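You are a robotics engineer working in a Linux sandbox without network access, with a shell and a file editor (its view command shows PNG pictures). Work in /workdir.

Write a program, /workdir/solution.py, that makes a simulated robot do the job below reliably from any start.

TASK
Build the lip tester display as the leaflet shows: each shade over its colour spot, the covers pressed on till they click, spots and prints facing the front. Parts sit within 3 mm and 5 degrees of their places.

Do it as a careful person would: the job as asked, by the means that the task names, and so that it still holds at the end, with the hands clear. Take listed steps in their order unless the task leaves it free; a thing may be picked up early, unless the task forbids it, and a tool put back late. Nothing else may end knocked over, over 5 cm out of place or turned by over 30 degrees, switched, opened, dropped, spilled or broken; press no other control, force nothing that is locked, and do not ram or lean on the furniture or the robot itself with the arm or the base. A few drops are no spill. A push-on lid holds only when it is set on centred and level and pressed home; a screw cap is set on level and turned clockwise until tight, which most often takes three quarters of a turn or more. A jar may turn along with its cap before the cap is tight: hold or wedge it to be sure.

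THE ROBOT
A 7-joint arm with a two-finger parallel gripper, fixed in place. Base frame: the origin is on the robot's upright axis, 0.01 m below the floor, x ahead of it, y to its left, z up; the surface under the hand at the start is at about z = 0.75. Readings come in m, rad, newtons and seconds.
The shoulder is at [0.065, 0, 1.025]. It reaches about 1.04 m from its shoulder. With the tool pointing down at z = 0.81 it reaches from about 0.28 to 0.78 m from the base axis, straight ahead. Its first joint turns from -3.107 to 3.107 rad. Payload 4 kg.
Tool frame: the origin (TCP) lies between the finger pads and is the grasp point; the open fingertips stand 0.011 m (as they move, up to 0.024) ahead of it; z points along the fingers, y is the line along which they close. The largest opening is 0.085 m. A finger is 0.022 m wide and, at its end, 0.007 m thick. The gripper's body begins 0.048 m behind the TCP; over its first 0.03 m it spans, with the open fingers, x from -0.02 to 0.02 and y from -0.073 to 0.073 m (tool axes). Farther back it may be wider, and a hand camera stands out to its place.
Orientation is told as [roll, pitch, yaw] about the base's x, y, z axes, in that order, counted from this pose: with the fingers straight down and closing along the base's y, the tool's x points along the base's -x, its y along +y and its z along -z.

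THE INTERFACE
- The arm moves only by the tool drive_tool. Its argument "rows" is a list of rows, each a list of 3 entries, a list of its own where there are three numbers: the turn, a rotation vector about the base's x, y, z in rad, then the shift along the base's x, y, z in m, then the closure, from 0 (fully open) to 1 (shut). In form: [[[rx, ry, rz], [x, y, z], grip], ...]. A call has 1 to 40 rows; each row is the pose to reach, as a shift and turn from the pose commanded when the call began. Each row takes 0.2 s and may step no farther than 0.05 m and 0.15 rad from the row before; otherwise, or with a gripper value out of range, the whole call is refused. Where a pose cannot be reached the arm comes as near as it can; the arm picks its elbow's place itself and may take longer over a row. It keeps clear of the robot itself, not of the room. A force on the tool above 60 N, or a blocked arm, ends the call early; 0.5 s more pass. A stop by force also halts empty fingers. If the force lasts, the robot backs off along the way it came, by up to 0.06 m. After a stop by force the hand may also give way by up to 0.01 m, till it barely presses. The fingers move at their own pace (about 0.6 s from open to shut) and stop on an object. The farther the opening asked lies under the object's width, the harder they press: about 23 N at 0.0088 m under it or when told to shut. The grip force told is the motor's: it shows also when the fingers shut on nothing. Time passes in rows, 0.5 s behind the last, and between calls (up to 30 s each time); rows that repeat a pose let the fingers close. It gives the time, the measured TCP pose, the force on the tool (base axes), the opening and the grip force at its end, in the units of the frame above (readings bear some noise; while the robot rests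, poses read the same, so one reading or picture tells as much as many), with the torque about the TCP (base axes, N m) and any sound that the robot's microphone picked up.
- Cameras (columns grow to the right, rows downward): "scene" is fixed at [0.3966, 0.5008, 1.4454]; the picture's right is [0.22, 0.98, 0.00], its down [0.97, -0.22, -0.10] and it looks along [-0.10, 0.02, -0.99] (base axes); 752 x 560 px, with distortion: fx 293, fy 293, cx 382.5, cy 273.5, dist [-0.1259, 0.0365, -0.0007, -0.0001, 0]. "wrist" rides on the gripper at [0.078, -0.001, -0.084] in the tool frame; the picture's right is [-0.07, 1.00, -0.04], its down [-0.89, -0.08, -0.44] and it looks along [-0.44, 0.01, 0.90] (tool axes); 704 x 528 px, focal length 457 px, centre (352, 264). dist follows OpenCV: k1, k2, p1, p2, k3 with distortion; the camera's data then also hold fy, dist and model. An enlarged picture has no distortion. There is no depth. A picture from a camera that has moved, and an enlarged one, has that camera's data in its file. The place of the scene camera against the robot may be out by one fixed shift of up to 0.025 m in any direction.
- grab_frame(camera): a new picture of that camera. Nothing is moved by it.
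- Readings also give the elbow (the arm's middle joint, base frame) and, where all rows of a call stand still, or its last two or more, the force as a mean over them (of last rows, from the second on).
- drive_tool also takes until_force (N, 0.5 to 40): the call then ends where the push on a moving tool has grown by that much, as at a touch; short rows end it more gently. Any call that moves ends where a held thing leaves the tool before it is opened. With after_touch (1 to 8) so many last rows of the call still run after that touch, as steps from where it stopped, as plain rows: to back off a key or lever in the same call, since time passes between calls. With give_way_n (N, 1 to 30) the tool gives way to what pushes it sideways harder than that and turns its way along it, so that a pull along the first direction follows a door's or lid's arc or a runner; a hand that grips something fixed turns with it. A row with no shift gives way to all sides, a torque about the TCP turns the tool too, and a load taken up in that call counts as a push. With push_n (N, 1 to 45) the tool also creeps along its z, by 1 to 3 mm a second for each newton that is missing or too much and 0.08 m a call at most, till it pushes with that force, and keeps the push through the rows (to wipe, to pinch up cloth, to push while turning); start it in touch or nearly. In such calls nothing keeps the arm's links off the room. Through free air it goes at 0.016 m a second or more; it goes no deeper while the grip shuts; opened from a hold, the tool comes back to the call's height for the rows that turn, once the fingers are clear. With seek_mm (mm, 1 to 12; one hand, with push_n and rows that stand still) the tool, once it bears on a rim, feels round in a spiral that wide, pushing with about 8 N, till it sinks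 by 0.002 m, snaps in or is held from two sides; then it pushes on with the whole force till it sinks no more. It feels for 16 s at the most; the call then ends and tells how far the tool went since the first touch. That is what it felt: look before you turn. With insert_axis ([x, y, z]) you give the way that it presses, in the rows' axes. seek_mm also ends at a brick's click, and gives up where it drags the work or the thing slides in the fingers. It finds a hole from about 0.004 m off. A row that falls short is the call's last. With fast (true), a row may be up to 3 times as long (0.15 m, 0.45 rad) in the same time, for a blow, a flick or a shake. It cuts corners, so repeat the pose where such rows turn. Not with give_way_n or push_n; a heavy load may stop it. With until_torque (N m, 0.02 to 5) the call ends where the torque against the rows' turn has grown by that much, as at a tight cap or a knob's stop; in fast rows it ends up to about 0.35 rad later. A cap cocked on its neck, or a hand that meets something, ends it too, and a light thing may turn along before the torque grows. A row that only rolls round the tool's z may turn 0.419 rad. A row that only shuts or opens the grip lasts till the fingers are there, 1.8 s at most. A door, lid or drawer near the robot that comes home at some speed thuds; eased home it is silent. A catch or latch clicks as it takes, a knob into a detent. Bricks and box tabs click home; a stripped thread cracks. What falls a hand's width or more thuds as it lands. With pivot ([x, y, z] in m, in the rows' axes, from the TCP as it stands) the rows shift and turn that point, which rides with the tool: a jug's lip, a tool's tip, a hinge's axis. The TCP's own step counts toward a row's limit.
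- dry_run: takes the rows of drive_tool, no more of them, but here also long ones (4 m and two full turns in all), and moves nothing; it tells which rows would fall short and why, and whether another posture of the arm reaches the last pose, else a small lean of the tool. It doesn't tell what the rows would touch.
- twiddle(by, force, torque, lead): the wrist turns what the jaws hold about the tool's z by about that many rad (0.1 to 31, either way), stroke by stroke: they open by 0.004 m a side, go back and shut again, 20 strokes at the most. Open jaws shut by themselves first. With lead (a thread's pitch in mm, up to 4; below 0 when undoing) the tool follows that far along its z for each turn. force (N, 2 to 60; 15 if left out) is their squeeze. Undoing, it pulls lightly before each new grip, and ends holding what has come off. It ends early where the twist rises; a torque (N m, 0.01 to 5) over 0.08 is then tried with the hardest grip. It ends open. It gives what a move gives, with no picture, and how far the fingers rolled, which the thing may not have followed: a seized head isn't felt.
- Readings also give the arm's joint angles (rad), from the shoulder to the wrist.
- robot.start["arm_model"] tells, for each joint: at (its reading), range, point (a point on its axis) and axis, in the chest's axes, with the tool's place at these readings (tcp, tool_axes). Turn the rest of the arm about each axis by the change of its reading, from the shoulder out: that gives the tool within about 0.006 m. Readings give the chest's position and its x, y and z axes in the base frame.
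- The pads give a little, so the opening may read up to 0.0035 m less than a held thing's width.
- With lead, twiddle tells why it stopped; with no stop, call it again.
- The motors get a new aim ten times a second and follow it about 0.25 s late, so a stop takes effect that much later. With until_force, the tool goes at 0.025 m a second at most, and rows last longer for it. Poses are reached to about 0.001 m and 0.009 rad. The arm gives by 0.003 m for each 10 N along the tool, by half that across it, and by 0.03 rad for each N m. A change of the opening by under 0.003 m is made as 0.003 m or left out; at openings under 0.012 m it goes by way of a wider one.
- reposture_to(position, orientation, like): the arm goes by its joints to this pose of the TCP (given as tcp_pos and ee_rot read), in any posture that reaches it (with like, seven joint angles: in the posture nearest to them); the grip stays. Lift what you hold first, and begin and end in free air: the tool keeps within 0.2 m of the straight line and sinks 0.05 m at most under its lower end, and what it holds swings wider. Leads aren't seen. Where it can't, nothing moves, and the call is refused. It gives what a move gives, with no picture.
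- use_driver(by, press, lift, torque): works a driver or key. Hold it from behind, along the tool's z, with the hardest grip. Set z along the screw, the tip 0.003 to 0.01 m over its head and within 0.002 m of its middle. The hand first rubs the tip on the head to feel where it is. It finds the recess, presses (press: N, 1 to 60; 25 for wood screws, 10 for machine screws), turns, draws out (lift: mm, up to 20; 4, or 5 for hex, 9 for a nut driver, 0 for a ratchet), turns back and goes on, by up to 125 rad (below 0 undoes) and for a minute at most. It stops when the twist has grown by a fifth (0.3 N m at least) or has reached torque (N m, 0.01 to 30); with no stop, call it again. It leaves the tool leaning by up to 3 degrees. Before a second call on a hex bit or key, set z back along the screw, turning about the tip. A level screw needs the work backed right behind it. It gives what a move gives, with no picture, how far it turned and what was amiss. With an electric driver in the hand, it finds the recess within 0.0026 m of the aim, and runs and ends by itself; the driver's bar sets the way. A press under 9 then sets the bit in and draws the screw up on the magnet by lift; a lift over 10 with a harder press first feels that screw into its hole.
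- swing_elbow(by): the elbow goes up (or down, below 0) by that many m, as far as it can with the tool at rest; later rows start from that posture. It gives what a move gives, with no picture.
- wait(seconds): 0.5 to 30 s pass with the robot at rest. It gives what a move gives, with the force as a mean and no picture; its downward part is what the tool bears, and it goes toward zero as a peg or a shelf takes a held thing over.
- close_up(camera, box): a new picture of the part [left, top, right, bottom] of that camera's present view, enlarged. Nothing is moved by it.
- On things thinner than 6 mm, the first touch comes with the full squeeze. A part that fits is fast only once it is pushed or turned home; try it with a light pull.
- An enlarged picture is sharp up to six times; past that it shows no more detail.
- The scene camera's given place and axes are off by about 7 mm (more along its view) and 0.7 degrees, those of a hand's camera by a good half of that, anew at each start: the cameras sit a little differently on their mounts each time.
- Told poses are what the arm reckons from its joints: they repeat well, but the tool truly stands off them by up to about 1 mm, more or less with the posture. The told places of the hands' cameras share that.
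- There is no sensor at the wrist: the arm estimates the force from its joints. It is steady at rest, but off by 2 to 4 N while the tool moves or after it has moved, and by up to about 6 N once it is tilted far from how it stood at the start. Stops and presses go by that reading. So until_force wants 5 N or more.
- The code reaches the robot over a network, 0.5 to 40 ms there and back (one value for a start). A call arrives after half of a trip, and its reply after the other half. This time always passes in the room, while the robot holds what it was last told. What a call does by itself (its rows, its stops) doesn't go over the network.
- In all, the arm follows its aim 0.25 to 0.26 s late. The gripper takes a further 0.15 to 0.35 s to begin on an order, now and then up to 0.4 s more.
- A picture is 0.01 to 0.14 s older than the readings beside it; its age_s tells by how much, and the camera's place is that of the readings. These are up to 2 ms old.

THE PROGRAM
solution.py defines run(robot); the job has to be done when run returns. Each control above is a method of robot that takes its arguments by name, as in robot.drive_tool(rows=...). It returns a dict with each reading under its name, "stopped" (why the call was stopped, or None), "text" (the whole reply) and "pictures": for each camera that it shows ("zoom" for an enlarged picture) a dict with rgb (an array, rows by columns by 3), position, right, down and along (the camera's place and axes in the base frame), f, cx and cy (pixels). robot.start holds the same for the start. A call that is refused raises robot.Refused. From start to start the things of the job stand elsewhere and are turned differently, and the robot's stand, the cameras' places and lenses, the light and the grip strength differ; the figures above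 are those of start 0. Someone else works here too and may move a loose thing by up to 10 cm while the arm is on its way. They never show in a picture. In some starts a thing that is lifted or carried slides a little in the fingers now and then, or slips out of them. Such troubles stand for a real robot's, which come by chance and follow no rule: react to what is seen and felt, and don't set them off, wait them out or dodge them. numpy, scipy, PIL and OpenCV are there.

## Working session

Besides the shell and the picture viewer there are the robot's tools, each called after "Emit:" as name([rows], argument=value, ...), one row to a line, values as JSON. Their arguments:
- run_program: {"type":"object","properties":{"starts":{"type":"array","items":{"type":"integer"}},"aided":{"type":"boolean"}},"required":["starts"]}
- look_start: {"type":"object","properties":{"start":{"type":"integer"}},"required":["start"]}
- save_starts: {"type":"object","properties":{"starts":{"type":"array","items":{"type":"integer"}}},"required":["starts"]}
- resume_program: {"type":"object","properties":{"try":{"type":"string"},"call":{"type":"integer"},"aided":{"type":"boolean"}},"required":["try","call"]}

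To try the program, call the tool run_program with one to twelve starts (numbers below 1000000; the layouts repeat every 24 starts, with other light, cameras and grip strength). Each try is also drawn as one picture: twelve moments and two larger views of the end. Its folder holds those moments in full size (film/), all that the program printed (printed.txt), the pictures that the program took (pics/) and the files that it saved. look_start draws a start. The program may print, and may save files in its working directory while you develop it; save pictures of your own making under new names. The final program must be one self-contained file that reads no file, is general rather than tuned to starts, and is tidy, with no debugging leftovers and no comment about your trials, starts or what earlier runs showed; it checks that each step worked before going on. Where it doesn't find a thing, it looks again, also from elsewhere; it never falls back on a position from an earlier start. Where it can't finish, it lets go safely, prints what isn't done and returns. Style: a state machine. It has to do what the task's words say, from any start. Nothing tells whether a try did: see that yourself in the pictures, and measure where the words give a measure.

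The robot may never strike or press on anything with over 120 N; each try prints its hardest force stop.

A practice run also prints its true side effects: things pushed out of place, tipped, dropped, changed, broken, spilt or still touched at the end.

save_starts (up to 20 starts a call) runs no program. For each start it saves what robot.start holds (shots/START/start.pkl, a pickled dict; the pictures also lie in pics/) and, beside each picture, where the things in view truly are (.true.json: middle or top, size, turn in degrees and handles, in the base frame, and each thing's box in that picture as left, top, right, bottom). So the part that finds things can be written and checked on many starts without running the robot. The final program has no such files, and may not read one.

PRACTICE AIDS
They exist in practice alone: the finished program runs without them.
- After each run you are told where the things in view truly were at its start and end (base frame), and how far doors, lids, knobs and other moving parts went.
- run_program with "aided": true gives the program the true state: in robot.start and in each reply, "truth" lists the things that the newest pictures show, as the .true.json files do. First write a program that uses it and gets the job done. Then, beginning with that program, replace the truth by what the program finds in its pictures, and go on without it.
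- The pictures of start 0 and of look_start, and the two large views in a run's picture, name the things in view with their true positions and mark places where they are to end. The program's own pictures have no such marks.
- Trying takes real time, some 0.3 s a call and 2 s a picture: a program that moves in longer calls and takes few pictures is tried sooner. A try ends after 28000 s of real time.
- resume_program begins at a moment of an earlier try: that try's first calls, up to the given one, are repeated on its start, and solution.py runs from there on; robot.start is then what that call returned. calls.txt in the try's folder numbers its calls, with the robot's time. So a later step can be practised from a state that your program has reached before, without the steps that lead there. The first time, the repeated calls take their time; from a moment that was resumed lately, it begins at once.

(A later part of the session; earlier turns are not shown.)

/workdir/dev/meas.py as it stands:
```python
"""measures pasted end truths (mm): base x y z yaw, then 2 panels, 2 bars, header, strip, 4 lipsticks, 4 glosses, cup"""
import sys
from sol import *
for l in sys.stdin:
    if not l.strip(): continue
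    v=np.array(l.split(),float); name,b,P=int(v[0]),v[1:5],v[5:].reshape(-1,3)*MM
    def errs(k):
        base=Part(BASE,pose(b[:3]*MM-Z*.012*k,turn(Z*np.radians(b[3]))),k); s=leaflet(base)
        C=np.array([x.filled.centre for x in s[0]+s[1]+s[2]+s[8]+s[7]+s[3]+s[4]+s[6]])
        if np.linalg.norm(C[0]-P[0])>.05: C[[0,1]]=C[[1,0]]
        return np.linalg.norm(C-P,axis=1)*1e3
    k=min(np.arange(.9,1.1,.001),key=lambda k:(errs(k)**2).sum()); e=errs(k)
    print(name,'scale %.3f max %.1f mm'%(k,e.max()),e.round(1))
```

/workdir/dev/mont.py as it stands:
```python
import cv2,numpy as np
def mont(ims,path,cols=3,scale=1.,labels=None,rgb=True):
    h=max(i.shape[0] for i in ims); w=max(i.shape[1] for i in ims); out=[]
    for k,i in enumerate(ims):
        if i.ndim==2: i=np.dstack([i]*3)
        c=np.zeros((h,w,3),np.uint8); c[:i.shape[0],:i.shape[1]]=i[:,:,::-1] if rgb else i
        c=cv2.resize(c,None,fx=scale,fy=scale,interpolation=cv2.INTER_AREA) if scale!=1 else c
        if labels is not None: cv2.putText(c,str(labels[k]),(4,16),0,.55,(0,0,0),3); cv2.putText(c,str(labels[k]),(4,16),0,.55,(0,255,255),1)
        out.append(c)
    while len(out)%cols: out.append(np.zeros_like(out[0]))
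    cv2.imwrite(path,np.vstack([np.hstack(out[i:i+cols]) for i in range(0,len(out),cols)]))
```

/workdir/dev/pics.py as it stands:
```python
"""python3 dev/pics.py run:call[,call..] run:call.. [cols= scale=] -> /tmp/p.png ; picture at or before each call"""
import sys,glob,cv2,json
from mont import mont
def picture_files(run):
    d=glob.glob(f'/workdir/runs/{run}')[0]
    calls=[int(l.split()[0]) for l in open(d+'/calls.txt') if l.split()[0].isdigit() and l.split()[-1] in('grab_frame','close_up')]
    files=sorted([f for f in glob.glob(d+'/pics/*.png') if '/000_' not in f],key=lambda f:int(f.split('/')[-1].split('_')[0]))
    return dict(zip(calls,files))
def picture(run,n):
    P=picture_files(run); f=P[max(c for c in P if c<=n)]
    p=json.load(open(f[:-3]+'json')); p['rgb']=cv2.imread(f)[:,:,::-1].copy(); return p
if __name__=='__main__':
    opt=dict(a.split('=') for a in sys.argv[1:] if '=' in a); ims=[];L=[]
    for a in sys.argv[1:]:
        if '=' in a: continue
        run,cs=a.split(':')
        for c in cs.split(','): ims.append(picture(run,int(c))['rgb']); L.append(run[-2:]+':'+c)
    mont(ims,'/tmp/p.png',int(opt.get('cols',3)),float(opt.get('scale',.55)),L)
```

Emit:
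run_program(starts=[314,315,316,317,318,319])

```text
start 314: the program ran to its end; ended at 832 s after 522 calls; force stops 0; side effects: none; picture: runs/052_start314/film.png
truly, at the start (base frame, m): display base middle [0.438, 0.402, 0.745], turned 130.0 degrees; stepped side panel middle [0.37, 0.704, 0.784], turned -143.0 degrees; stepped side panel middle [0.337, 0.679, 0.784], turned -143.0 degrees; lipstick bar middle [0.18, 0.574, 0.742], turned -55.0 degrees; gloss bar middle [0.26, 0.602, 0.742], turned -58.0 degrees; header card middle [0.401, 0.727, 0.843], turned 127.0 degrees; price strip middle [0.306, 0.656, 0.758], turned -53.0 degrees; matt lipstick middle [0.331, 0.325, 0.768], turned -28.0 degrees; matt lipstick middle [0.549, 0.086, 0.768], turned -179.0 degrees; matt lipstick middle [0.713, 0.18, 0.768], turned 35.0 degrees; matt lipstick middle [0.552, 0.532, 0.768], turned -44.0 degrees; sealed lip gloss middle [0.644, 0.309, 0.781], turned -78.0 degrees; sealed lip gloss middle [0.708, 0.248, 0.781], turned -167.0 degrees; sealed lip gloss middle [0.612, 0.339, 0.781], turned -42.0 degrees; sealed lip gloss middle [0.676, 0.278, 0.781], turned 93.0 degrees; wand cup middle [0.561, 0.488, 0.766], turned -77.0 degrees
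truly, at the end (base frame, m): display base middle [0.438, 0.402, 0.745], turned 130.0 degrees; stepped side panel middle [0.495, 0.319, 0.787], turned 130.0 degrees; stepped side panel middle [0.366, 0.472, 0.787], turned 130.0 degrees; lipstick bar middle [0.451, 0.412, 0.788], turned 130.0 degrees; gloss bar middle [0.413, 0.381, 0.83], turned 130.0 degrees; header card middle [0.385, 0.357, 0.846], turned 130.0 degrees; price strip middle [0.514, 0.412, 0.761], turned 130.0 degrees; matt lipstick middle [0.491, 0.364, 0.819], turned -62.0 degrees; matt lipstick middle [0.464, 0.395, 0.819], turned 176.0 degrees; matt lipstick middle [0.438, 0.427, 0.819], turned 105.0 degrees; matt lipstick middle [0.41, 0.459, 0.819], turned -78.0 degrees; sealed lip gloss middle [0.453, 0.333, 0.869], turned -22.0 degrees; sealed lip gloss middle [0.426, 0.365, 0.869], turned -97.0 degrees; sealed lip gloss middle [0.399, 0.397, 0.869], turned 26.0 degrees; sealed lip gloss middle [0.372, 0.428, 0.869], turned 138.0 degrees; wand cup middle [0.441, 0.488, 0.774], turned 44.0 degrees
carry: the gloss bar slipped out of the fingers
pick: the header card slipped out of the fingers
The display is built.

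start 315: the program ran to its end; ended at 1255 s after 697 calls; force stops 0; side effects: none; picture: runs/052_start315/film.png
truly, at the start (base frame, m): display base middle [0.609, 0.066, 0.744], turned 108.0 degrees; stepped side panel middle [0.625, 0.304, 0.779], turned -179.0 degrees; stepped side panel middle [0.588, 0.303, 0.779], turned -179.0 degrees; lipstick bar middle [0.471, 0.357, 0.741], turned 87.0 degrees; gloss bar middle [0.329, 0.363, 0.741], turned -97.0 degrees; header card middle [0.66, 0.305, 0.833], turned 91.0 degrees; price strip middle [0.552, 0.302, 0.755], turned -89.0 degrees; matt lipstick middle [0.353, -0.12, 0.765], turned -126.0 degrees; matt lipstick middle [0.392, 0.106, 0.765], turned -20.0 degrees; matt lipstick middle [0.383, -0.186, 0.765], turned 44.0 degrees; matt lipstick middle [0.442, 0.132, 0.765], turned -178.0 degrees; sealed lip gloss middle [0.554, -0.25, 0.776], turned -146.0 degrees; sealed lip gloss middle [0.577, -0.173, 0.776], turned -94.0 degrees; sealed lip gloss middle [0.565, -0.211, 0.776], turned 155.0 degrees; sealed lip gloss middle [0.588, -0.134, 0.776], turned -168.0 degrees; wand cup middle [0.667, -0.199, 0.763], turned -91.0 degrees
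truly, at the end (base frame, m): display base middle [0.609, 0.066, 0.744], turned 108.0 degrees; stepped side panel middle [0.572, 0.149, 0.782], turned 108.0 degrees; stepped side panel middle [0.629, -0.023, 0.782], turned 108.0 degrees; lipstick bar middle [0.623, 0.07, 0.783], turned 109.0 degrees; gloss bar middle [0.582, 0.056, 0.821], turned 108.0 degrees; header card middle [0.549, 0.046, 0.836], turned 108.0 degrees; price strip middle [0.676, 0.048, 0.758], turned 108.0 degrees; matt lipstick middle [0.641, 0.015, 0.811], turned -91.0 degrees; matt lipstick middle [0.629, 0.051, 0.811], turned 12.0 degrees; matt lipstick middle [0.618, 0.088, 0.811], turned 122.0 degrees; matt lipstick middle [0.605, 0.124, 0.811], turned -72.0 degrees; sealed lip gloss middle [0.6, 0.001, 0.856], turned -85.0 degrees; sealed lip gloss middle [0.588, 0.038, 0.856], turned -61.0 degrees; sealed lip gloss middle [0.576, 0.074, 0.856], turned 146.0 degrees; sealed lip gloss middle [0.564, 0.11, 0.856], turned -180.0 degrees; wand cup middle [0.64, 0.138, 0.77], turned -54.0 degrees
pick: the fingers met something on their way to the lipstick bar
carry: the lipstick slipped out of the fingers
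carry: the lipstick slipped out of the fingers
approach: the cover is not where it was
insert: the wand cup does not go into its place
insert: the wand cup does not go into its place
The display is built.

start 316: the program ran to its end; ended at 874 s after 506 calls; force stops 0; side effects: none; picture: runs/052_start316/film.png
truly, at the start (base frame, m): display base middle [0.307, 0.462, 0.758], turned 52.0 degrees; stepped side panel middle [0.222, 0.733, 0.794], turned 56.0 degrees; stepped side panel middle [0.201, 0.702, 0.794], turned -124.0 degrees; lipstick bar middle [0.087, 0.53, 0.755], turned 140.0 degrees; gloss bar middle [0.118, 0.613, 0.755], turned -56.0 degrees; header card middle [0.242, 0.763, 0.848], turned 146.0 degrees; price strip middle [0.181, 0.672, 0.77], turned -34.0 degrees; matt lipstick middle [0.516, 0.139, 0.779], turned 1.0 degrees; matt lipstick middle [0.396, 0.614, 0.779], turned -134.0 degrees; matt lipstick middle [0.471, 0.546, 0.779], turned -112.0 degrees; matt lipstick middle [0.345, 0.215, 0.779], turned 34.0 degrees; sealed lip gloss middle [0.469, 0.373, 0.791], turned 36.0 degrees; sealed lip gloss middle [0.429, 0.382, 0.791], turned 160.0 degrees; sealed lip gloss middle [0.509, 0.364, 0.791], turned 52.0 degrees; sealed lip gloss middle [0.548, 0.354, 0.791], turned -56.0 degrees; wand cup middle [0.689, 0.392, 0.777], turned -139.0 degrees
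truly, at the end (base frame, m): display base middle [0.307, 0.462, 0.758], turned 52.0 degrees; stepped side panel middle [0.242, 0.396, 0.797], turned 52.0 degrees; stepped side panel middle [0.357, 0.541, 0.797], turned 52.0 degrees; lipstick bar middle [0.317, 0.453, 0.798], turned 52.0 degrees; gloss bar middle [0.283, 0.482, 0.837], turned 52.0 degrees; header card middle [0.256, 0.502, 0.851], turned 52.0 degrees; price strip middle [0.329, 0.395, 0.773], turned 52.0 degrees; matt lipstick middle [0.281, 0.408, 0.827], turned 99.0 degrees; matt lipstick middle [0.305, 0.438, 0.827], turned -80.0 degrees; matt lipstick middle [0.329, 0.469, 0.827], turned -48.0 degrees; matt lipstick middle [0.353, 0.5, 0.827], turned 131.0 degrees; sealed lip gloss middle [0.246, 0.436, 0.873], turned 68.0 degrees; sealed lip gloss middle [0.27, 0.467, 0.873], turned -173.0 degrees; sealed lip gloss middle [0.295, 0.498, 0.873], turned 85.0 degrees; sealed lip gloss middle [0.319, 0.528, 0.873], turned -19.0 degrees; wand cup middle [0.386, 0.476, 0.785], turned -23.0 degrees
The display is built.

start 317: the program ran to its end; ended at 939 s after 570 calls; force stops 0; side effects: none; picture: runs/052_start317/film.png
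truly, at the start (base frame, m): display base middle [0.334, 0.566, 0.749], turned -134.0 degrees; stepped side panel middle [0.217, 0.789, 0.785], turned -133.0 degrees; stepped side panel middle [0.191, 0.762, 0.785], turned -133.0 degrees; lipstick bar middle [0.129, 0.651, 0.746], turned 158.0 degrees; gloss bar middle [0.043, 0.583, 0.746], turned 155.0 degrees; header card middle [0.242, 0.815, 0.839], turned 137.0 degrees; price strip middle [0.167, 0.736, 0.761], turned -43.0 degrees; matt lipstick middle [0.437, 0.336, 0.77], turned 112.0 degrees; matt lipstick middle [0.381, 0.31, 0.77], turned 148.0 degrees; matt lipstick middle [0.399, 0.258, 0.77], turned 136.0 degrees; matt lipstick middle [0.569, 0.541, 0.77], turned -102.0 degrees; sealed lip gloss middle [0.584, 0.436, 0.782], turned 44.0 degrees; sealed lip gloss middle [0.53, 0.497, 0.782], turned 69.0 degrees; sealed lip gloss middle [0.557, 0.467, 0.782], turned 87.0 degrees; sealed lip gloss middle [0.503, 0.527, 0.782], turned -42.0 degrees; wand cup middle [0.271, 0.369, 0.768], turned 28.0 degrees
truly, at the end (base frame, m): display base middle [0.334, 0.566, 0.749], turned -134.0 degrees; stepped side panel middle [0.278, 0.494, 0.788], turned -134.0 degrees; stepped side panel middle [0.405, 0.626, 0.788], turned -134.0 degrees; lipstick bar middle [0.325, 0.577, 0.789], turned -134.0 degrees; gloss bar middle [0.357, 0.545, 0.827], turned -134.0 degrees; header card middle [0.381, 0.521, 0.842], turned -134.0 degrees; price strip middle [0.319, 0.635, 0.764], turned -134.0 degrees; matt lipstick middle [0.365, 0.619, 0.817], turned -168.0 degrees; matt lipstick middle [0.338, 0.591, 0.817], turned -168.0 degrees; matt lipstick middle [0.312, 0.563, 0.817], turned -148.0 degrees; matt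 lipstick middle [0.285, 0.536, 0.817], turned -166.0 degrees; sealed lip gloss middle [0.398, 0.587, 0.863], turned 105.0 degrees; sealed lip gloss middle [0.371, 0.56, 0.863], turned 58.0 degrees; sealed lip gloss middle [0.344, 0.531, 0.863], turned 103.0 degrees; sealed lip gloss middle [0.317, 0.504, 0.863], turned -38.0 degrees; wand cup middle [0.255, 0.56, 0.776], turned 110.0 degrees
The display is built.

start 318: the program ran to its end; ended at 1006 s after 571 calls; force stops 0; side effects: none; picture: runs/052_start318/film.png
truly, at the start (base frame, m): display base middle [0.496, 0.337, 0.761], turned -179.0 degrees; stepped side panel middle [0.613, 0.604, 0.799], turned -144.0 degrees; stepped side panel middle [0.581, 0.58, 0.799], turned 36.0 degrees; lipstick bar middle [0.337, 0.609, 0.758], turned 98.0 degrees; gloss bar middle [0.445, 0.578, 0.758], turned -63.0 degrees; header card middle [0.643, 0.626, 0.855], turned 126.0 degrees; price strip middle [0.551, 0.558, 0.774], turned -54.0 degrees; matt lipstick middle [0.474, 0.142, 0.783], turned 170.0 degrees; matt lipstick middle [0.7, 0.267, 0.783], turned 147.0 degrees; matt lipstick middle [0.712, 0.216, 0.783], turned -178.0 degrees; matt lipstick middle [0.523, -0.012, 0.783], turned -7.0 degrees; sealed lip gloss middle [0.715, 0.088, 0.796], turned -1.0 degrees; sealed lip gloss middle [0.726, 0.047, 0.796], turned -142.0 degrees; sealed lip gloss middle [0.704, 0.129, 0.796], turned -135.0 degrees; sealed lip gloss middle [0.737, 0.006, 0.796], turned 30.0 degrees; wand cup middle [0.567, 0.195, 0.781], turned -4.0 degrees
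truly, at the end (base frame, m): display base middle [0.496, 0.337, 0.761], turned -179.0 degrees; stepped side panel middle [0.592, 0.329, 0.802], turned -179.0 degrees; stepped side panel middle [0.401, 0.326, 0.802], turned -179.0 degrees; lipstick bar middle [0.497, 0.352, 0.803], turned -179.0 degrees; gloss bar middle [0.497, 0.305, 0.843], turned -179.0 degrees; header card middle [0.497, 0.27, 0.858], turned -179.0 degrees; price strip middle [0.536, 0.399, 0.777], turned -179.0 degrees; matt lipstick middle [0.558, 0.353, 0.833], turned -129.0 degrees; matt lipstick middle [0.517, 0.352, 0.833], turned 29.0 degrees; matt lipstick middle [0.477, 0.352, 0.833], turned 109.0 degrees; matt lipstick middle [0.435, 0.352, 0.833], turned 114.0 degrees; sealed lip gloss middle [0.558, 0.306, 0.88], turned 49.0 degrees; sealed lip gloss middle [0.518, 0.305, 0.88], turned -82.0 degrees; sealed lip gloss middle [0.478, 0.305, 0.88], turned -116.0 degrees; sealed lip gloss middle [0.438, 0.305, 0.88], turned 76.0 degrees; wand cup middle [0.434, 0.392, 0.789], turned 60.0 degrees
pick: the gloss bar slipped out of the fingers
The display is built.

start 319: the program ran to its end; ended at 905 s after 513 calls; force stops 0; side effects: none; picture: runs/052_start319/film.png
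truly, at the start (base frame, m): display base middle [0.415, 0.444, 0.751], turned -50.0 degrees; stepped side panel middle [0.31, 0.686, 0.791], turned -152.0 degrees; stepped side panel middle [0.274, 0.666, 0.791], turned -152.0 degrees; lipstick bar middle [0.164, 0.442, 0.748], turned -63.0 degrees; gloss bar middle [0.186, 0.586, 0.748], turned 133.0 degrees; header card middle [0.345, 0.705, 0.851], turned 118.0 degrees; price strip middle [0.239, 0.648, 0.764], turned -62.0 degrees; matt lipstick middle [0.537, 0.477, 0.774], turned 72.0 degrees; matt lipstick middle [0.406, 0.248, 0.774], turned -23.0 degrees; matt lipstick middle [0.407, 0.096, 0.774], turned 14.0 degrees; matt lipstick middle [0.323, 0.294, 0.774], turned 52.0 degrees; sealed lip gloss middle [0.555, 0.3, 0.788], turned -132.0 degrees; sealed lip gloss middle [0.583, 0.265, 0.788], turned 99.0 degrees; sealed lip gloss middle [0.639, 0.194, 0.788], turned -58.0 degrees; sealed lip gloss middle [0.611, 0.229, 0.788], turned -76.0 degrees; wand cup middle [0.674, 0.245, 0.772], turned 97.0 degrees
truly, at the end (base frame, m): display base middle [0.415, 0.444, 0.751], turned -50.0 degrees; stepped side panel middle [0.489, 0.374, 0.794], turned -50.0 degrees; stepped side panel middle [0.357, 0.529, 0.794], turned -50.0 degrees; lipstick bar middle [0.403, 0.434, 0.795], turned -50.0 degrees; gloss bar middle [0.441, 0.467, 0.838], turned -50.0 degrees; header card middle [0.47, 0.491, 0.854], turned -50.0 degrees; price strip middle [0.337, 0.434, 0.767], turned -50.0 degrees; matt lipstick middle [0.361, 0.483, 0.827], turned 83.0 degrees; matt lipstick middle [0.389, 0.45, 0.827], turned 7.0 degrees; matt lipstick middle [0.417, 0.418, 0.827], turned -7.0 degrees; matt lipstick middle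 [0.444, 0.385, 0.827], turned 109.0 degrees; sealed lip gloss middle [0.399, 0.516, 0.878], turned -107.0 degrees; sealed lip gloss middle [0.428, 0.483, 0.878], turned 154.0 degrees; sealed lip gloss middle [0.455, 0.45, 0.878], turned 14.0 degrees; sealed lip gloss middle [0.482, 0.418, 0.878], turned -21.0 degrees; wand cup middle [0.412, 0.356, 0.781], turned 119.0 degrees
The display is built.
```

```bash
cd /workdir/dev && cat >> ends.txt <<'EOF'
314 438 402 745 130 495 319 787 366 472 787 451 412 788 413 381 830 385 357 846 514 412 761 491 364 819 464 395 819 438 427 819 410 459 819 453 333 869 426 365 869 399 397 869 372 428 869 441 488 774
315 609 66 744 108 572 149 782 629 -23 782 623 70 783 582 56 821 549 46 836 676 48 758 641 15 811 629 51 811 618 88 811 605 124 811 600 1 856 588 38 856 576 74 856 564 110 856 640 138 770
316 307 462 758 52 242 396 797 357 541 797 317 453 798 283 482 837 256 502 851 329 395 773 281 408 827 305 438 827 329 469 827 353 500 827 246 436 873 270 467 873 295 498 873 319 528 873 386 476 785
317 334 566 749 -134 278 494 788 405 626 788 325 577 789 357 545 827 381 521 842 319 635 764 365 619 817 338 591 817 312 563 817 285 536 817 398 587 863 371 560 863 344 531 863 317 504 863 255 560 776
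318 496 337 761 -179 592 329 802 401 326 802 497 352 803 497 305 843 497 270 858 536 399 777 558 353 833 517 352 833 477 352 833 435 352 833 558 306 880 518 305 880 478 305 880 438 305 880 434 392 789
319 415 444 751 -50 489 374 794 357 529 794 403 434 795 441 467 838 470 491 854 337 434 767 361 483 827 389 450 827 417 418 827 444 385 827 399 516 878 428 483 878 455 450 878 482 418 878 412 356 781
EOF
tail -6 ends.txt | python3 meas.py; python3 pics.py 052_start314:9999 052_start315:9999 052_start316:9999 052_start317:9999 052_start318:9999 052_start319:9999 cols=3 scale=0.85; for n in 314 315 316 317 318 319; do echo $n waits $(grep -c wait ../runs/052_start$n/calls.txt) snaps $(grep -ci snap ../runs/052_start$n/calls.txt); done
```

```text
314 scale 1.050 max 1.9 mm [1.1 0.6 0.9 0.4 0.9 0.8 0.5 1.1 1.9 1.5 0.7 0.5 0.4 1.1 1.2]
315 scale 0.951 max 2.4 mm [0.4 1.2 0.6 1.7 1.  0.5 1.4 1.4 1.4 0.7 2.4 1.7 1.6 1.5 0.6]
316 scale 0.975 max 1.9 mm [1.1 0.8 1.5 1.1 0.8 1.4 1.9 1.6 1.7 1.8 1.4 1.7 1.7 1.  0.8]
317 scale 0.967 max 2.4 mm [1.4 1.  1.7 1.1 0.4 1.  1.6 1.4 2.1 2.4 1.8 2.1 1.5 1.7 1. ]
318 scale 1.011 max 2.3 mm [1.2 1.6 1.4 0.5 0.8 1.4 1.8 1.4 1.7 1.2 0.8 1.3 1.7 2.3 1.7]
319 scale 1.076 max 1.8 mm [1.5 0.8 0.5 1.2 0.8 0.6 0.2 0.3 1.  0.9 0.9 1.2 0.8 1.8 1.3]
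314 waits 2 snaps 0
315 waits 2 snaps 0
316 waits 8 snaps 0
317 waits 4 snaps 0
318 waits 8 snaps 0
319 waits 6 snaps 0
```

View /tmp/p.png

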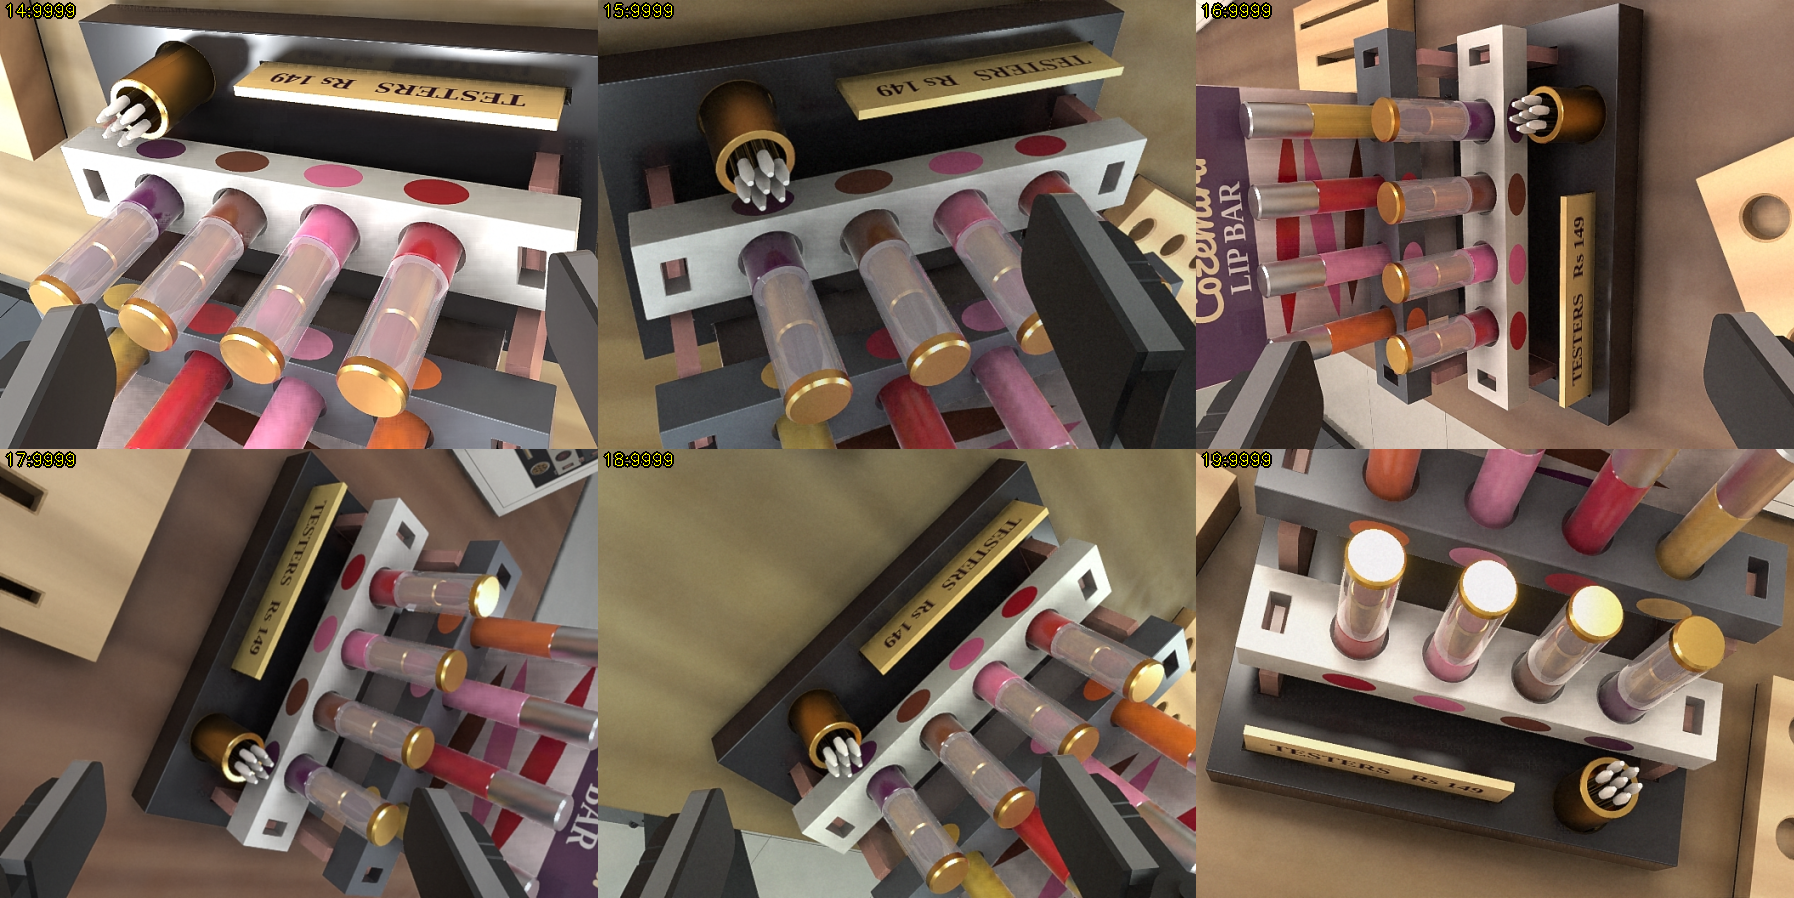

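Emit:
run_program(starts=[320,321,322,323,324,325])

```text
start 320: the program ran to its end; ended at 1217 s after 683 calls; force stops 0; side effects: none; picture: runs/053_start320/film.png
truly, at the start (base frame, m): display base middle [0.423, 0.406, 0.753], turned -54.0 degrees; stepped side panel middle [0.354, 0.673, 0.793], turned -139.0 degrees; stepped side panel middle [0.322, 0.645, 0.793], turned -139.0 degrees; lipstick bar middle [0.263, 0.33, 0.749], turned 130.0 degrees; gloss bar middle [0.146, 0.573, 0.749], turned 103.0 degrees; header card middle [0.384, 0.699, 0.853], turned 131.0 degrees; price strip middle [0.292, 0.619, 0.766], turned -49.0 degrees; matt lipstick middle [0.368, 0.142, 0.776], turned -160.0 degrees; matt lipstick middle [0.47, 0.575, 0.776], turned 103.0 degrees; matt lipstick middle [0.4, 0.207, 0.776], turned 9.0 degrees; matt lipstick middle [0.513, 0.527, 0.776], turned 56.0 degrees; sealed lip gloss middle [0.669, 0.193, 0.789], turned -29.0 degrees; sealed lip gloss middle [0.639, 0.228, 0.789], turned 92.0 degrees; sealed lip gloss middle [0.61, 0.262, 0.789], turned 147.0 degrees; sealed lip gloss middle [0.58, 0.296, 0.789], turned -120.0 degrees; wand cup middle [0.569, 0.505, 0.774], turned -26.0 degrees
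truly, at the end (base frame, m): display base middle [0.423, 0.406, 0.753], turned -54.0 degrees; stepped side panel middle [0.493, 0.33, 0.796], turned -54.0 degrees; stepped side panel middle [0.371, 0.496, 0.796], turned -54.0 degrees; lipstick bar middle [0.411, 0.398, 0.797], turned -54.0 degrees; gloss bar middle [0.451, 0.427, 0.84], turned -54.0 degrees; header card middle [0.384, 0.699, 0.853], turned 131.0 degrees; price strip middle [0.292, 0.619, 0.766], turned -49.0 degrees; matt lipstick middle [0.373, 0.451, 0.829], turned -134.0 degrees; matt lipstick middle [0.398, 0.416, 0.829], turned 122.0 degrees; matt lipstick middle [0.424, 0.381, 0.829], turned 50.0 degrees; matt lipstick middle [0.449, 0.347, 0.829], turned 94.0 degrees; sealed lip gloss middle [0.413, 0.479, 0.88], turned 8.0 degrees; sealed lip gloss middle [0.438, 0.445, 0.88], turned 157.0 degrees; sealed lip gloss middle [0.463, 0.409, 0.88], turned -147.0 degrees; sealed lip gloss middle [0.489, 0.374, 0.88], turned -70.0 degrees; wand cup middle [0.569, 0.505, 0.774], turned -26.0 degrees
choose: no grip brings a cover to its place
choose: no grip brings a cover to its place
choose: no grip brings a cover to its place
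choose: no grip brings a cover to its place
Not done: 1 x cover, 1 x wand cup, 1 x price strip, 1 x header card

start 321: the program ran to its end; ended at 966 s after 576 calls; force stops 0; side effects: none; picture: runs/053_start321/film.png
truly, at the start (base frame, m): display base middle [0.378, 0.554, 0.762], turned 33.0 degrees; stepped side panel middle [0.163, 0.772, 0.798], turned -134.0 degrees; stepped side panel middle [0.137, 0.744, 0.798], turned -134.0 degrees; lipstick bar middle [-0.016, 0.599, 0.759], turned 132.0 degrees; gloss bar middle [0.076, 0.628, 0.759], turned -41.0 degrees; header card middle [0.189, 0.798, 0.854], turned 136.0 degrees; price strip middle [0.111, 0.718, 0.774], turned -44.0 degrees; matt lipstick middle [0.441, 0.451, 0.783], turned -45.0 degrees; matt lipstick middle [0.421, 0.212, 0.783], turned -129.0 degrees; matt lipstick middle [0.361, 0.294, 0.783], turned 70.0 degrees; matt lipstick middle [0.652, 0.367, 0.783], turned 114.0 degrees; sealed lip gloss middle [0.545, 0.409, 0.795], turned -66.0 degrees; sealed lip gloss middle [0.57, 0.376, 0.795], turned -124.0 degrees; sealed lip gloss middle [0.594, 0.342, 0.795], turned 177.0 degrees; sealed lip gloss middle [0.52, 0.442, 0.795], turned -18.0 degrees; wand cup middle [0.297, 0.381, 0.781], turned 57.0 degrees
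truly, at the end (base frame, m): display base middle [0.378, 0.554, 0.762], turned 33.0 degrees; stepped side panel middle [0.294, 0.512, 0.801], turned 33.0 degrees; stepped side panel middle [0.451, 0.614, 0.801], turned 33.0 degrees; lipstick bar middle [0.386, 0.544, 0.802], turned 33.0 degrees; gloss bar middle [0.361, 0.581, 0.842], turned 33.0 degrees; header card middle [0.342, 0.609, 0.857], turned 33.0 degrees; price strip middle [0.377, 0.482, 0.777], turned 33.0 degrees; matt lipstick middle [0.336, 0.512, 0.831], turned 21.0 degrees; matt lipstick middle [0.37, 0.533, 0.831], turned -69.0 degrees; matt lipstick middle [0.402, 0.555, 0.831], turned 121.0 degrees; matt lipstick middle [0.436, 0.576, 0.831], turned -170.0 degrees; sealed lip gloss middle [0.311, 0.55, 0.878], turned -50.0 degrees; sealed lip gloss middle [0.344, 0.571, 0.878], turned -61.0 degrees; sealed lip gloss middle [0.378, 0.592, 0.878], turned -121.0 degrees; sealed lip gloss middle [0.411, 0.614, 0.878], turned -32.0 degrees; wand cup middle [0.458, 0.542, 0.789], turned -55.0 degrees
pick: the fingers met something on their way to the gloss bar
The display is built.

start 322: the program ran to its end; ended at 1009 s after 583 calls; force stops 0; side effects: none; picture: runs/053_start322/film.png
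truly, at the start (base frame, m): display base middle [0.38, 0.425, 0.754], turned 49.0 degrees; stepped side panel middle [0.287, 0.685, 0.793], turned -134.0 degrees; stepped side panel middle [0.258, 0.655, 0.793], turned -134.0 degrees; lipstick bar middle [0.162, 0.566, 0.75], turned 145.0 degrees; gloss bar middle [0.099, 0.491, 0.75], turned 131.0 degrees; header card middle [0.315, 0.714, 0.854], turned 136.0 degrees; price strip middle [0.231, 0.626, 0.767], turned -44.0 degrees; matt lipstick middle [0.648, 0.417, 0.777], turned 64.0 degrees; matt lipstick middle [0.395, 0.247, 0.777], turned -154.0 degrees; matt lipstick middle [0.703, 0.378, 0.777], turned 97.0 degrees; matt lipstick middle [0.445, 0.597, 0.777], turned 13.0 degrees; sealed lip gloss middle [0.611, 0.33, 0.79], turned -117.0 degrees; sealed lip gloss middle [0.646, 0.303, 0.79], turned -166.0 degrees; sealed lip gloss middle [0.682, 0.275, 0.79], turned -96.0 degrees; sealed lip gloss middle [0.575, 0.358, 0.79], turned 18.0 degrees; wand cup middle [0.61, 0.45, 0.775], turned -152.0 degrees
truly, at the end (base frame, m): display base middle [0.38, 0.425, 0.754], turned 49.0 degrees; stepped side panel middle [0.305, 0.356, 0.797], turned 49.0 degrees; stepped side panel middle [0.44, 0.509, 0.797], turned 49.0 degrees; lipstick bar middle [0.392, 0.416, 0.798], turned 49.0 degrees; gloss bar middle [0.355, 0.448, 0.841], turned 49.0 degrees; header card middle [0.326, 0.472, 0.857], turned 49.0 degrees; price strip middle [0.401, 0.35, 0.77], turned 49.0 degrees; matt lipstick middle [0.35, 0.367, 0.829], turned -97.0 degrees; matt lipstick middle [0.378, 0.4, 0.829], turned -79.0 degrees; matt lipstick middle [0.407, 0.433, 0.829], turned 166.0 degrees; matt lipstick middle [0.435, 0.465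, 0.829], turned 61.0 degrees; sealed lip gloss middle [0.312, 0.399, 0.88], turned -78.0 degrees; sealed lip gloss middle [0.341, 0.433, 0.88], turned -122.0 degrees; sealed lip gloss middle [0.369, 0.465, 0.88], turned -47.0 degrees; sealed lip gloss middle [0.398, 0.496, 0.88], turned 34.0 degrees; wand cup middle [0.469, 0.437, 0.783], turned -112.0 degrees
carry: the lipstick slipped out of the fingers
pick: the lip gloss slipped out of the fingers
The display is built.

start 323: the program ran to its end; ended at 870 s after 516 calls; force stops 0; side effects: none; picture: runs/053_start323/film.png
truly, at the start (base frame, m): display base middle [0.326, 0.475, 0.754], turned -36.0 degrees; stepped side panel middle [0.171, 0.692, 0.794], turned -131.0 degrees; stepped side panel middle [0.143, 0.661, 0.794], turned -131.0 degrees; lipstick bar middle [0.016, 0.55, 0.751], turned 136.0 degrees; gloss bar middle [0.204, 0.312, 0.751], turned 149.0 degrees; header card middle [0.197, 0.722, 0.854], turned 139.0 degrees; price strip middle [0.117, 0.631, 0.767], turned -41.0 degrees; matt lipstick middle [0.438, 0.188, 0.777], turned -106.0 degrees; matt lipstick middle [0.143, 0.462, 0.777], turned 102.0 degrees; matt lipstick middle [0.366, 0.249, 0.777], turned 167.0 degrees; matt lipstick middle [0.398, 0.21, 0.777], turned 153.0 degrees; sealed lip gloss middle [0.532, 0.357, 0.791], turned -74.0 degrees; sealed lip gloss middle [0.497, 0.387, 0.791], turned 174.0 degrees; sealed lip gloss middle [0.6, 0.298, 0.791], turned -123.0 degrees; sealed lip gloss middle [0.566, 0.328, 0.791], turned 30.0 degrees; wand cup middle [0.314, 0.309, 0.775], turned 167.0 degrees
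truly, at the end (base frame, m): display base middle [0.326, 0.475, 0.754], turned -36.0 degrees; stepped side panel middle [0.415, 0.424, 0.797], turned -36.0 degrees; stepped side panel middle [0.249, 0.544, 0.797], turned -36.0 degrees; lipstick bar middle [0.317, 0.463, 0.798], turned -36.0 degrees; gloss bar middle [0.346, 0.504, 0.841], turned -36.0 degrees; header card middle [0.368, 0.532, 0.857], turned -36.0 degrees; price strip middle [0.253, 0.447, 0.77], turned -36.0 degrees; matt lipstick middle [0.264, 0.502, 0.83], turned -66.0 degrees; matt lipstick middle [0.299, 0.476, 0.83], turned 99.0 degrees; matt lipstick middle [0.334, 0.451, 0.83], turned -108.0 degrees; matt lipstick middle [0.369, 0.426, 0.83], turned -152.0 degrees; sealed lip gloss middle [0.293, 0.541, 0.881], turned -49.0 degrees; sealed lip gloss middle [0.329, 0.516, 0.881], turned -133.0 degrees; sealed lip gloss middle [0.364, 0.491, 0.881], turned -54.0 degrees; sealed lip gloss middle [0.397, 0.466, 0.881], turned 9.0 degrees; wand cup middle [0.345, 0.388, 0.784], turned 152.0 degrees
carry: the lip gloss slipped out of the fingers
The display is built.

start 324: the program ran to its end; ended at 931 s after 564 calls; force stops 0; side effects: none; picture: runs/053_start324/film.png
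truly, at the start (base frame, m): display base middle [0.377, 0.405, 0.742], turned 73.0 degrees; stepped side panel middle [0.31, 0.725, 0.781], turned -124.0 degrees; stepped side panel middle [0.287, 0.691, 0.781], turned 56.0 degrees; lipstick bar middle [0.148, 0.547, 0.739], turned -43.0 degrees; gloss bar middle [0.21, 0.589, 0.739], turned -52.0 degrees; header card middle [0.331, 0.757, 0.839], turned 146.0 degrees; price strip middle [0.266, 0.659, 0.755], turned -34.0 degrees; matt lipstick middle [0.465, 0.143, 0.765], turned 93.0 degrees; matt lipstick middle [0.518, 0.604, 0.765], turned 92.0 degrees; matt lipstick middle [0.419, 0.188, 0.765], turned -101.0 degrees; matt lipstick middle [0.596, 0.125, 0.765], turned -19.0 degrees; sealed lip gloss middle [0.67, 0.272, 0.778], turned 70.0 degrees; sealed lip gloss middle [0.624, 0.345, 0.778], turned 84.0 degrees; sealed lip gloss middle [0.694, 0.235, 0.778], turned -167.0 degrees; sealed lip gloss middle [0.647, 0.308, 0.778], turned 162.0 degrees; wand cup middle [0.532, 0.107, 0.763], turned 159.0 degrees
truly, at the end (base frame, m): display base middle [0.377, 0.405, 0.742], turned 73.0 degrees; stepped side panel middle [0.338, 0.314, 0.784], turned 73.0 degrees; stepped side panel middle [0.396, 0.502, 0.784], turned 73.0 degrees; lipstick bar middle [0.391, 0.401, 0.785], turned 73.0 degrees; gloss bar middle [0.345, 0.415, 0.827], turned 73.0 degrees; header card middle [0.31, 0.424, 0.842], turned 73.0 degrees; price strip middle [0.425, 0.347, 0.758], turned 73.0 degrees; matt lipstick middle [0.372, 0.341, 0.816], turned -150.0 degrees; matt lipstick middle [0.385, 0.382, 0.816], turned 167.0 degrees; matt lipstick middle [0.398, 0.421, 0.816], turned -177.0 degrees; matt lipstick middle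 [0.41, 0.46, 0.816], turned 40.0 degrees; sealed lip gloss middle [0.327, 0.356, 0.865], turned 98.0 degrees; sealed lip gloss middle [0.339, 0.395, 0.865], turned 113.0 degrees; sealed lip gloss middle [0.352, 0.435, 0.865], turned -107.0 degrees; sealed lip gloss middle [0.364, 0.475, 0.865], turned -170.0 degrees; wand cup middle [0.451, 0.45, 0.771], turned 131.0 degrees
The display is built.

start 325: the program ran to its end; ended at 951 s after 552 calls; force stops 0; side effects: none; picture: runs/053_start325/film.png
truly, at the start (base frame, m): display base middle [0.52, 0.384, 0.753], turned 39.0 degrees; stepped side panel middle [0.447, 0.603, 0.791], turned -154.0 degrees; stepped side panel middle [0.411, 0.586, 0.791], turned -154.0 degrees; lipstick bar middle [0.223, 0.401, 0.75], turned -51.0 degrees; gloss bar middle [0.286, 0.498, 0.75], turned -62.0 degrees; header card middle [0.481, 0.62, 0.848], turned 116.0 degrees; price strip middle [0.377, 0.569, 0.765], turned -64.0 degrees; matt lipstick middle [0.657, 0.316, 0.775], turned -118.0 degrees; matt lipstick middle [0.501, -0.018, 0.775], turned 165.0 degrees; matt lipstick middle [0.713, 0.205, 0.775], turned 46.0 degrees; matt lipstick middle [0.479, 0.195, 0.775], turned -10.0 degrees; sealed lip gloss middle [0.589, 0.166, 0.787], turned 25.0 degrees; sealed lip gloss middle [0.621, 0.137, 0.787], turned 114.0 degrees; sealed lip gloss middle [0.684, 0.079, 0.787], turned -180.0 degrees; sealed lip gloss middle [0.652, 0.108, 0.787], turned 8.0 degrees; wand cup middle [0.381, 0.234, 0.773], turned -45.0 degrees
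truly, at the end (base frame, m): display base middle [0.52, 0.384, 0.753], turned 39.0 degrees; stepped side panel middle [0.439, 0.331, 0.794], turned 39.0 degrees; stepped side panel middle [0.591, 0.452, 0.794], turned 39.0 degrees; lipstick bar middle [0.531, 0.372, 0.795], turned 39.0 degrees; gloss bar middle [0.502, 0.409, 0.835], turned 38.0 degrees; header card middle [0.478, 0.437, 0.851], turned 39.0 degrees; price strip middle [0.528, 0.31, 0.768], turned 38.0 degrees; matt lipstick middle [0.484, 0.334, 0.825], turned -44.0 degrees; matt lipstick middle [0.516, 0.36, 0.825], turned -97.0 degrees; matt lipstick middle [0.547, 0.385, 0.825], turned 131.0 degrees; matt lipstick middle [0.579, 0.41, 0.825], turned -73.0 degrees; sealed lip gloss middle [0.454, 0.371, 0.873], turned 53.0 degrees; sealed lip gloss middle [0.486, 0.397, 0.873], turned 152.0 degrees; sealed lip gloss middle [0.518, 0.422, 0.873], turned -151.0 degrees; sealed lip gloss middle [0.55, 0.447, 0.873], turned 44.0 degrees; wand cup middle [0.605, 0.379, 0.781], turned -133.0 degrees
carry: the gloss bar slipped out of the fingers
approach: the cover is not where it was
The display is built.
```

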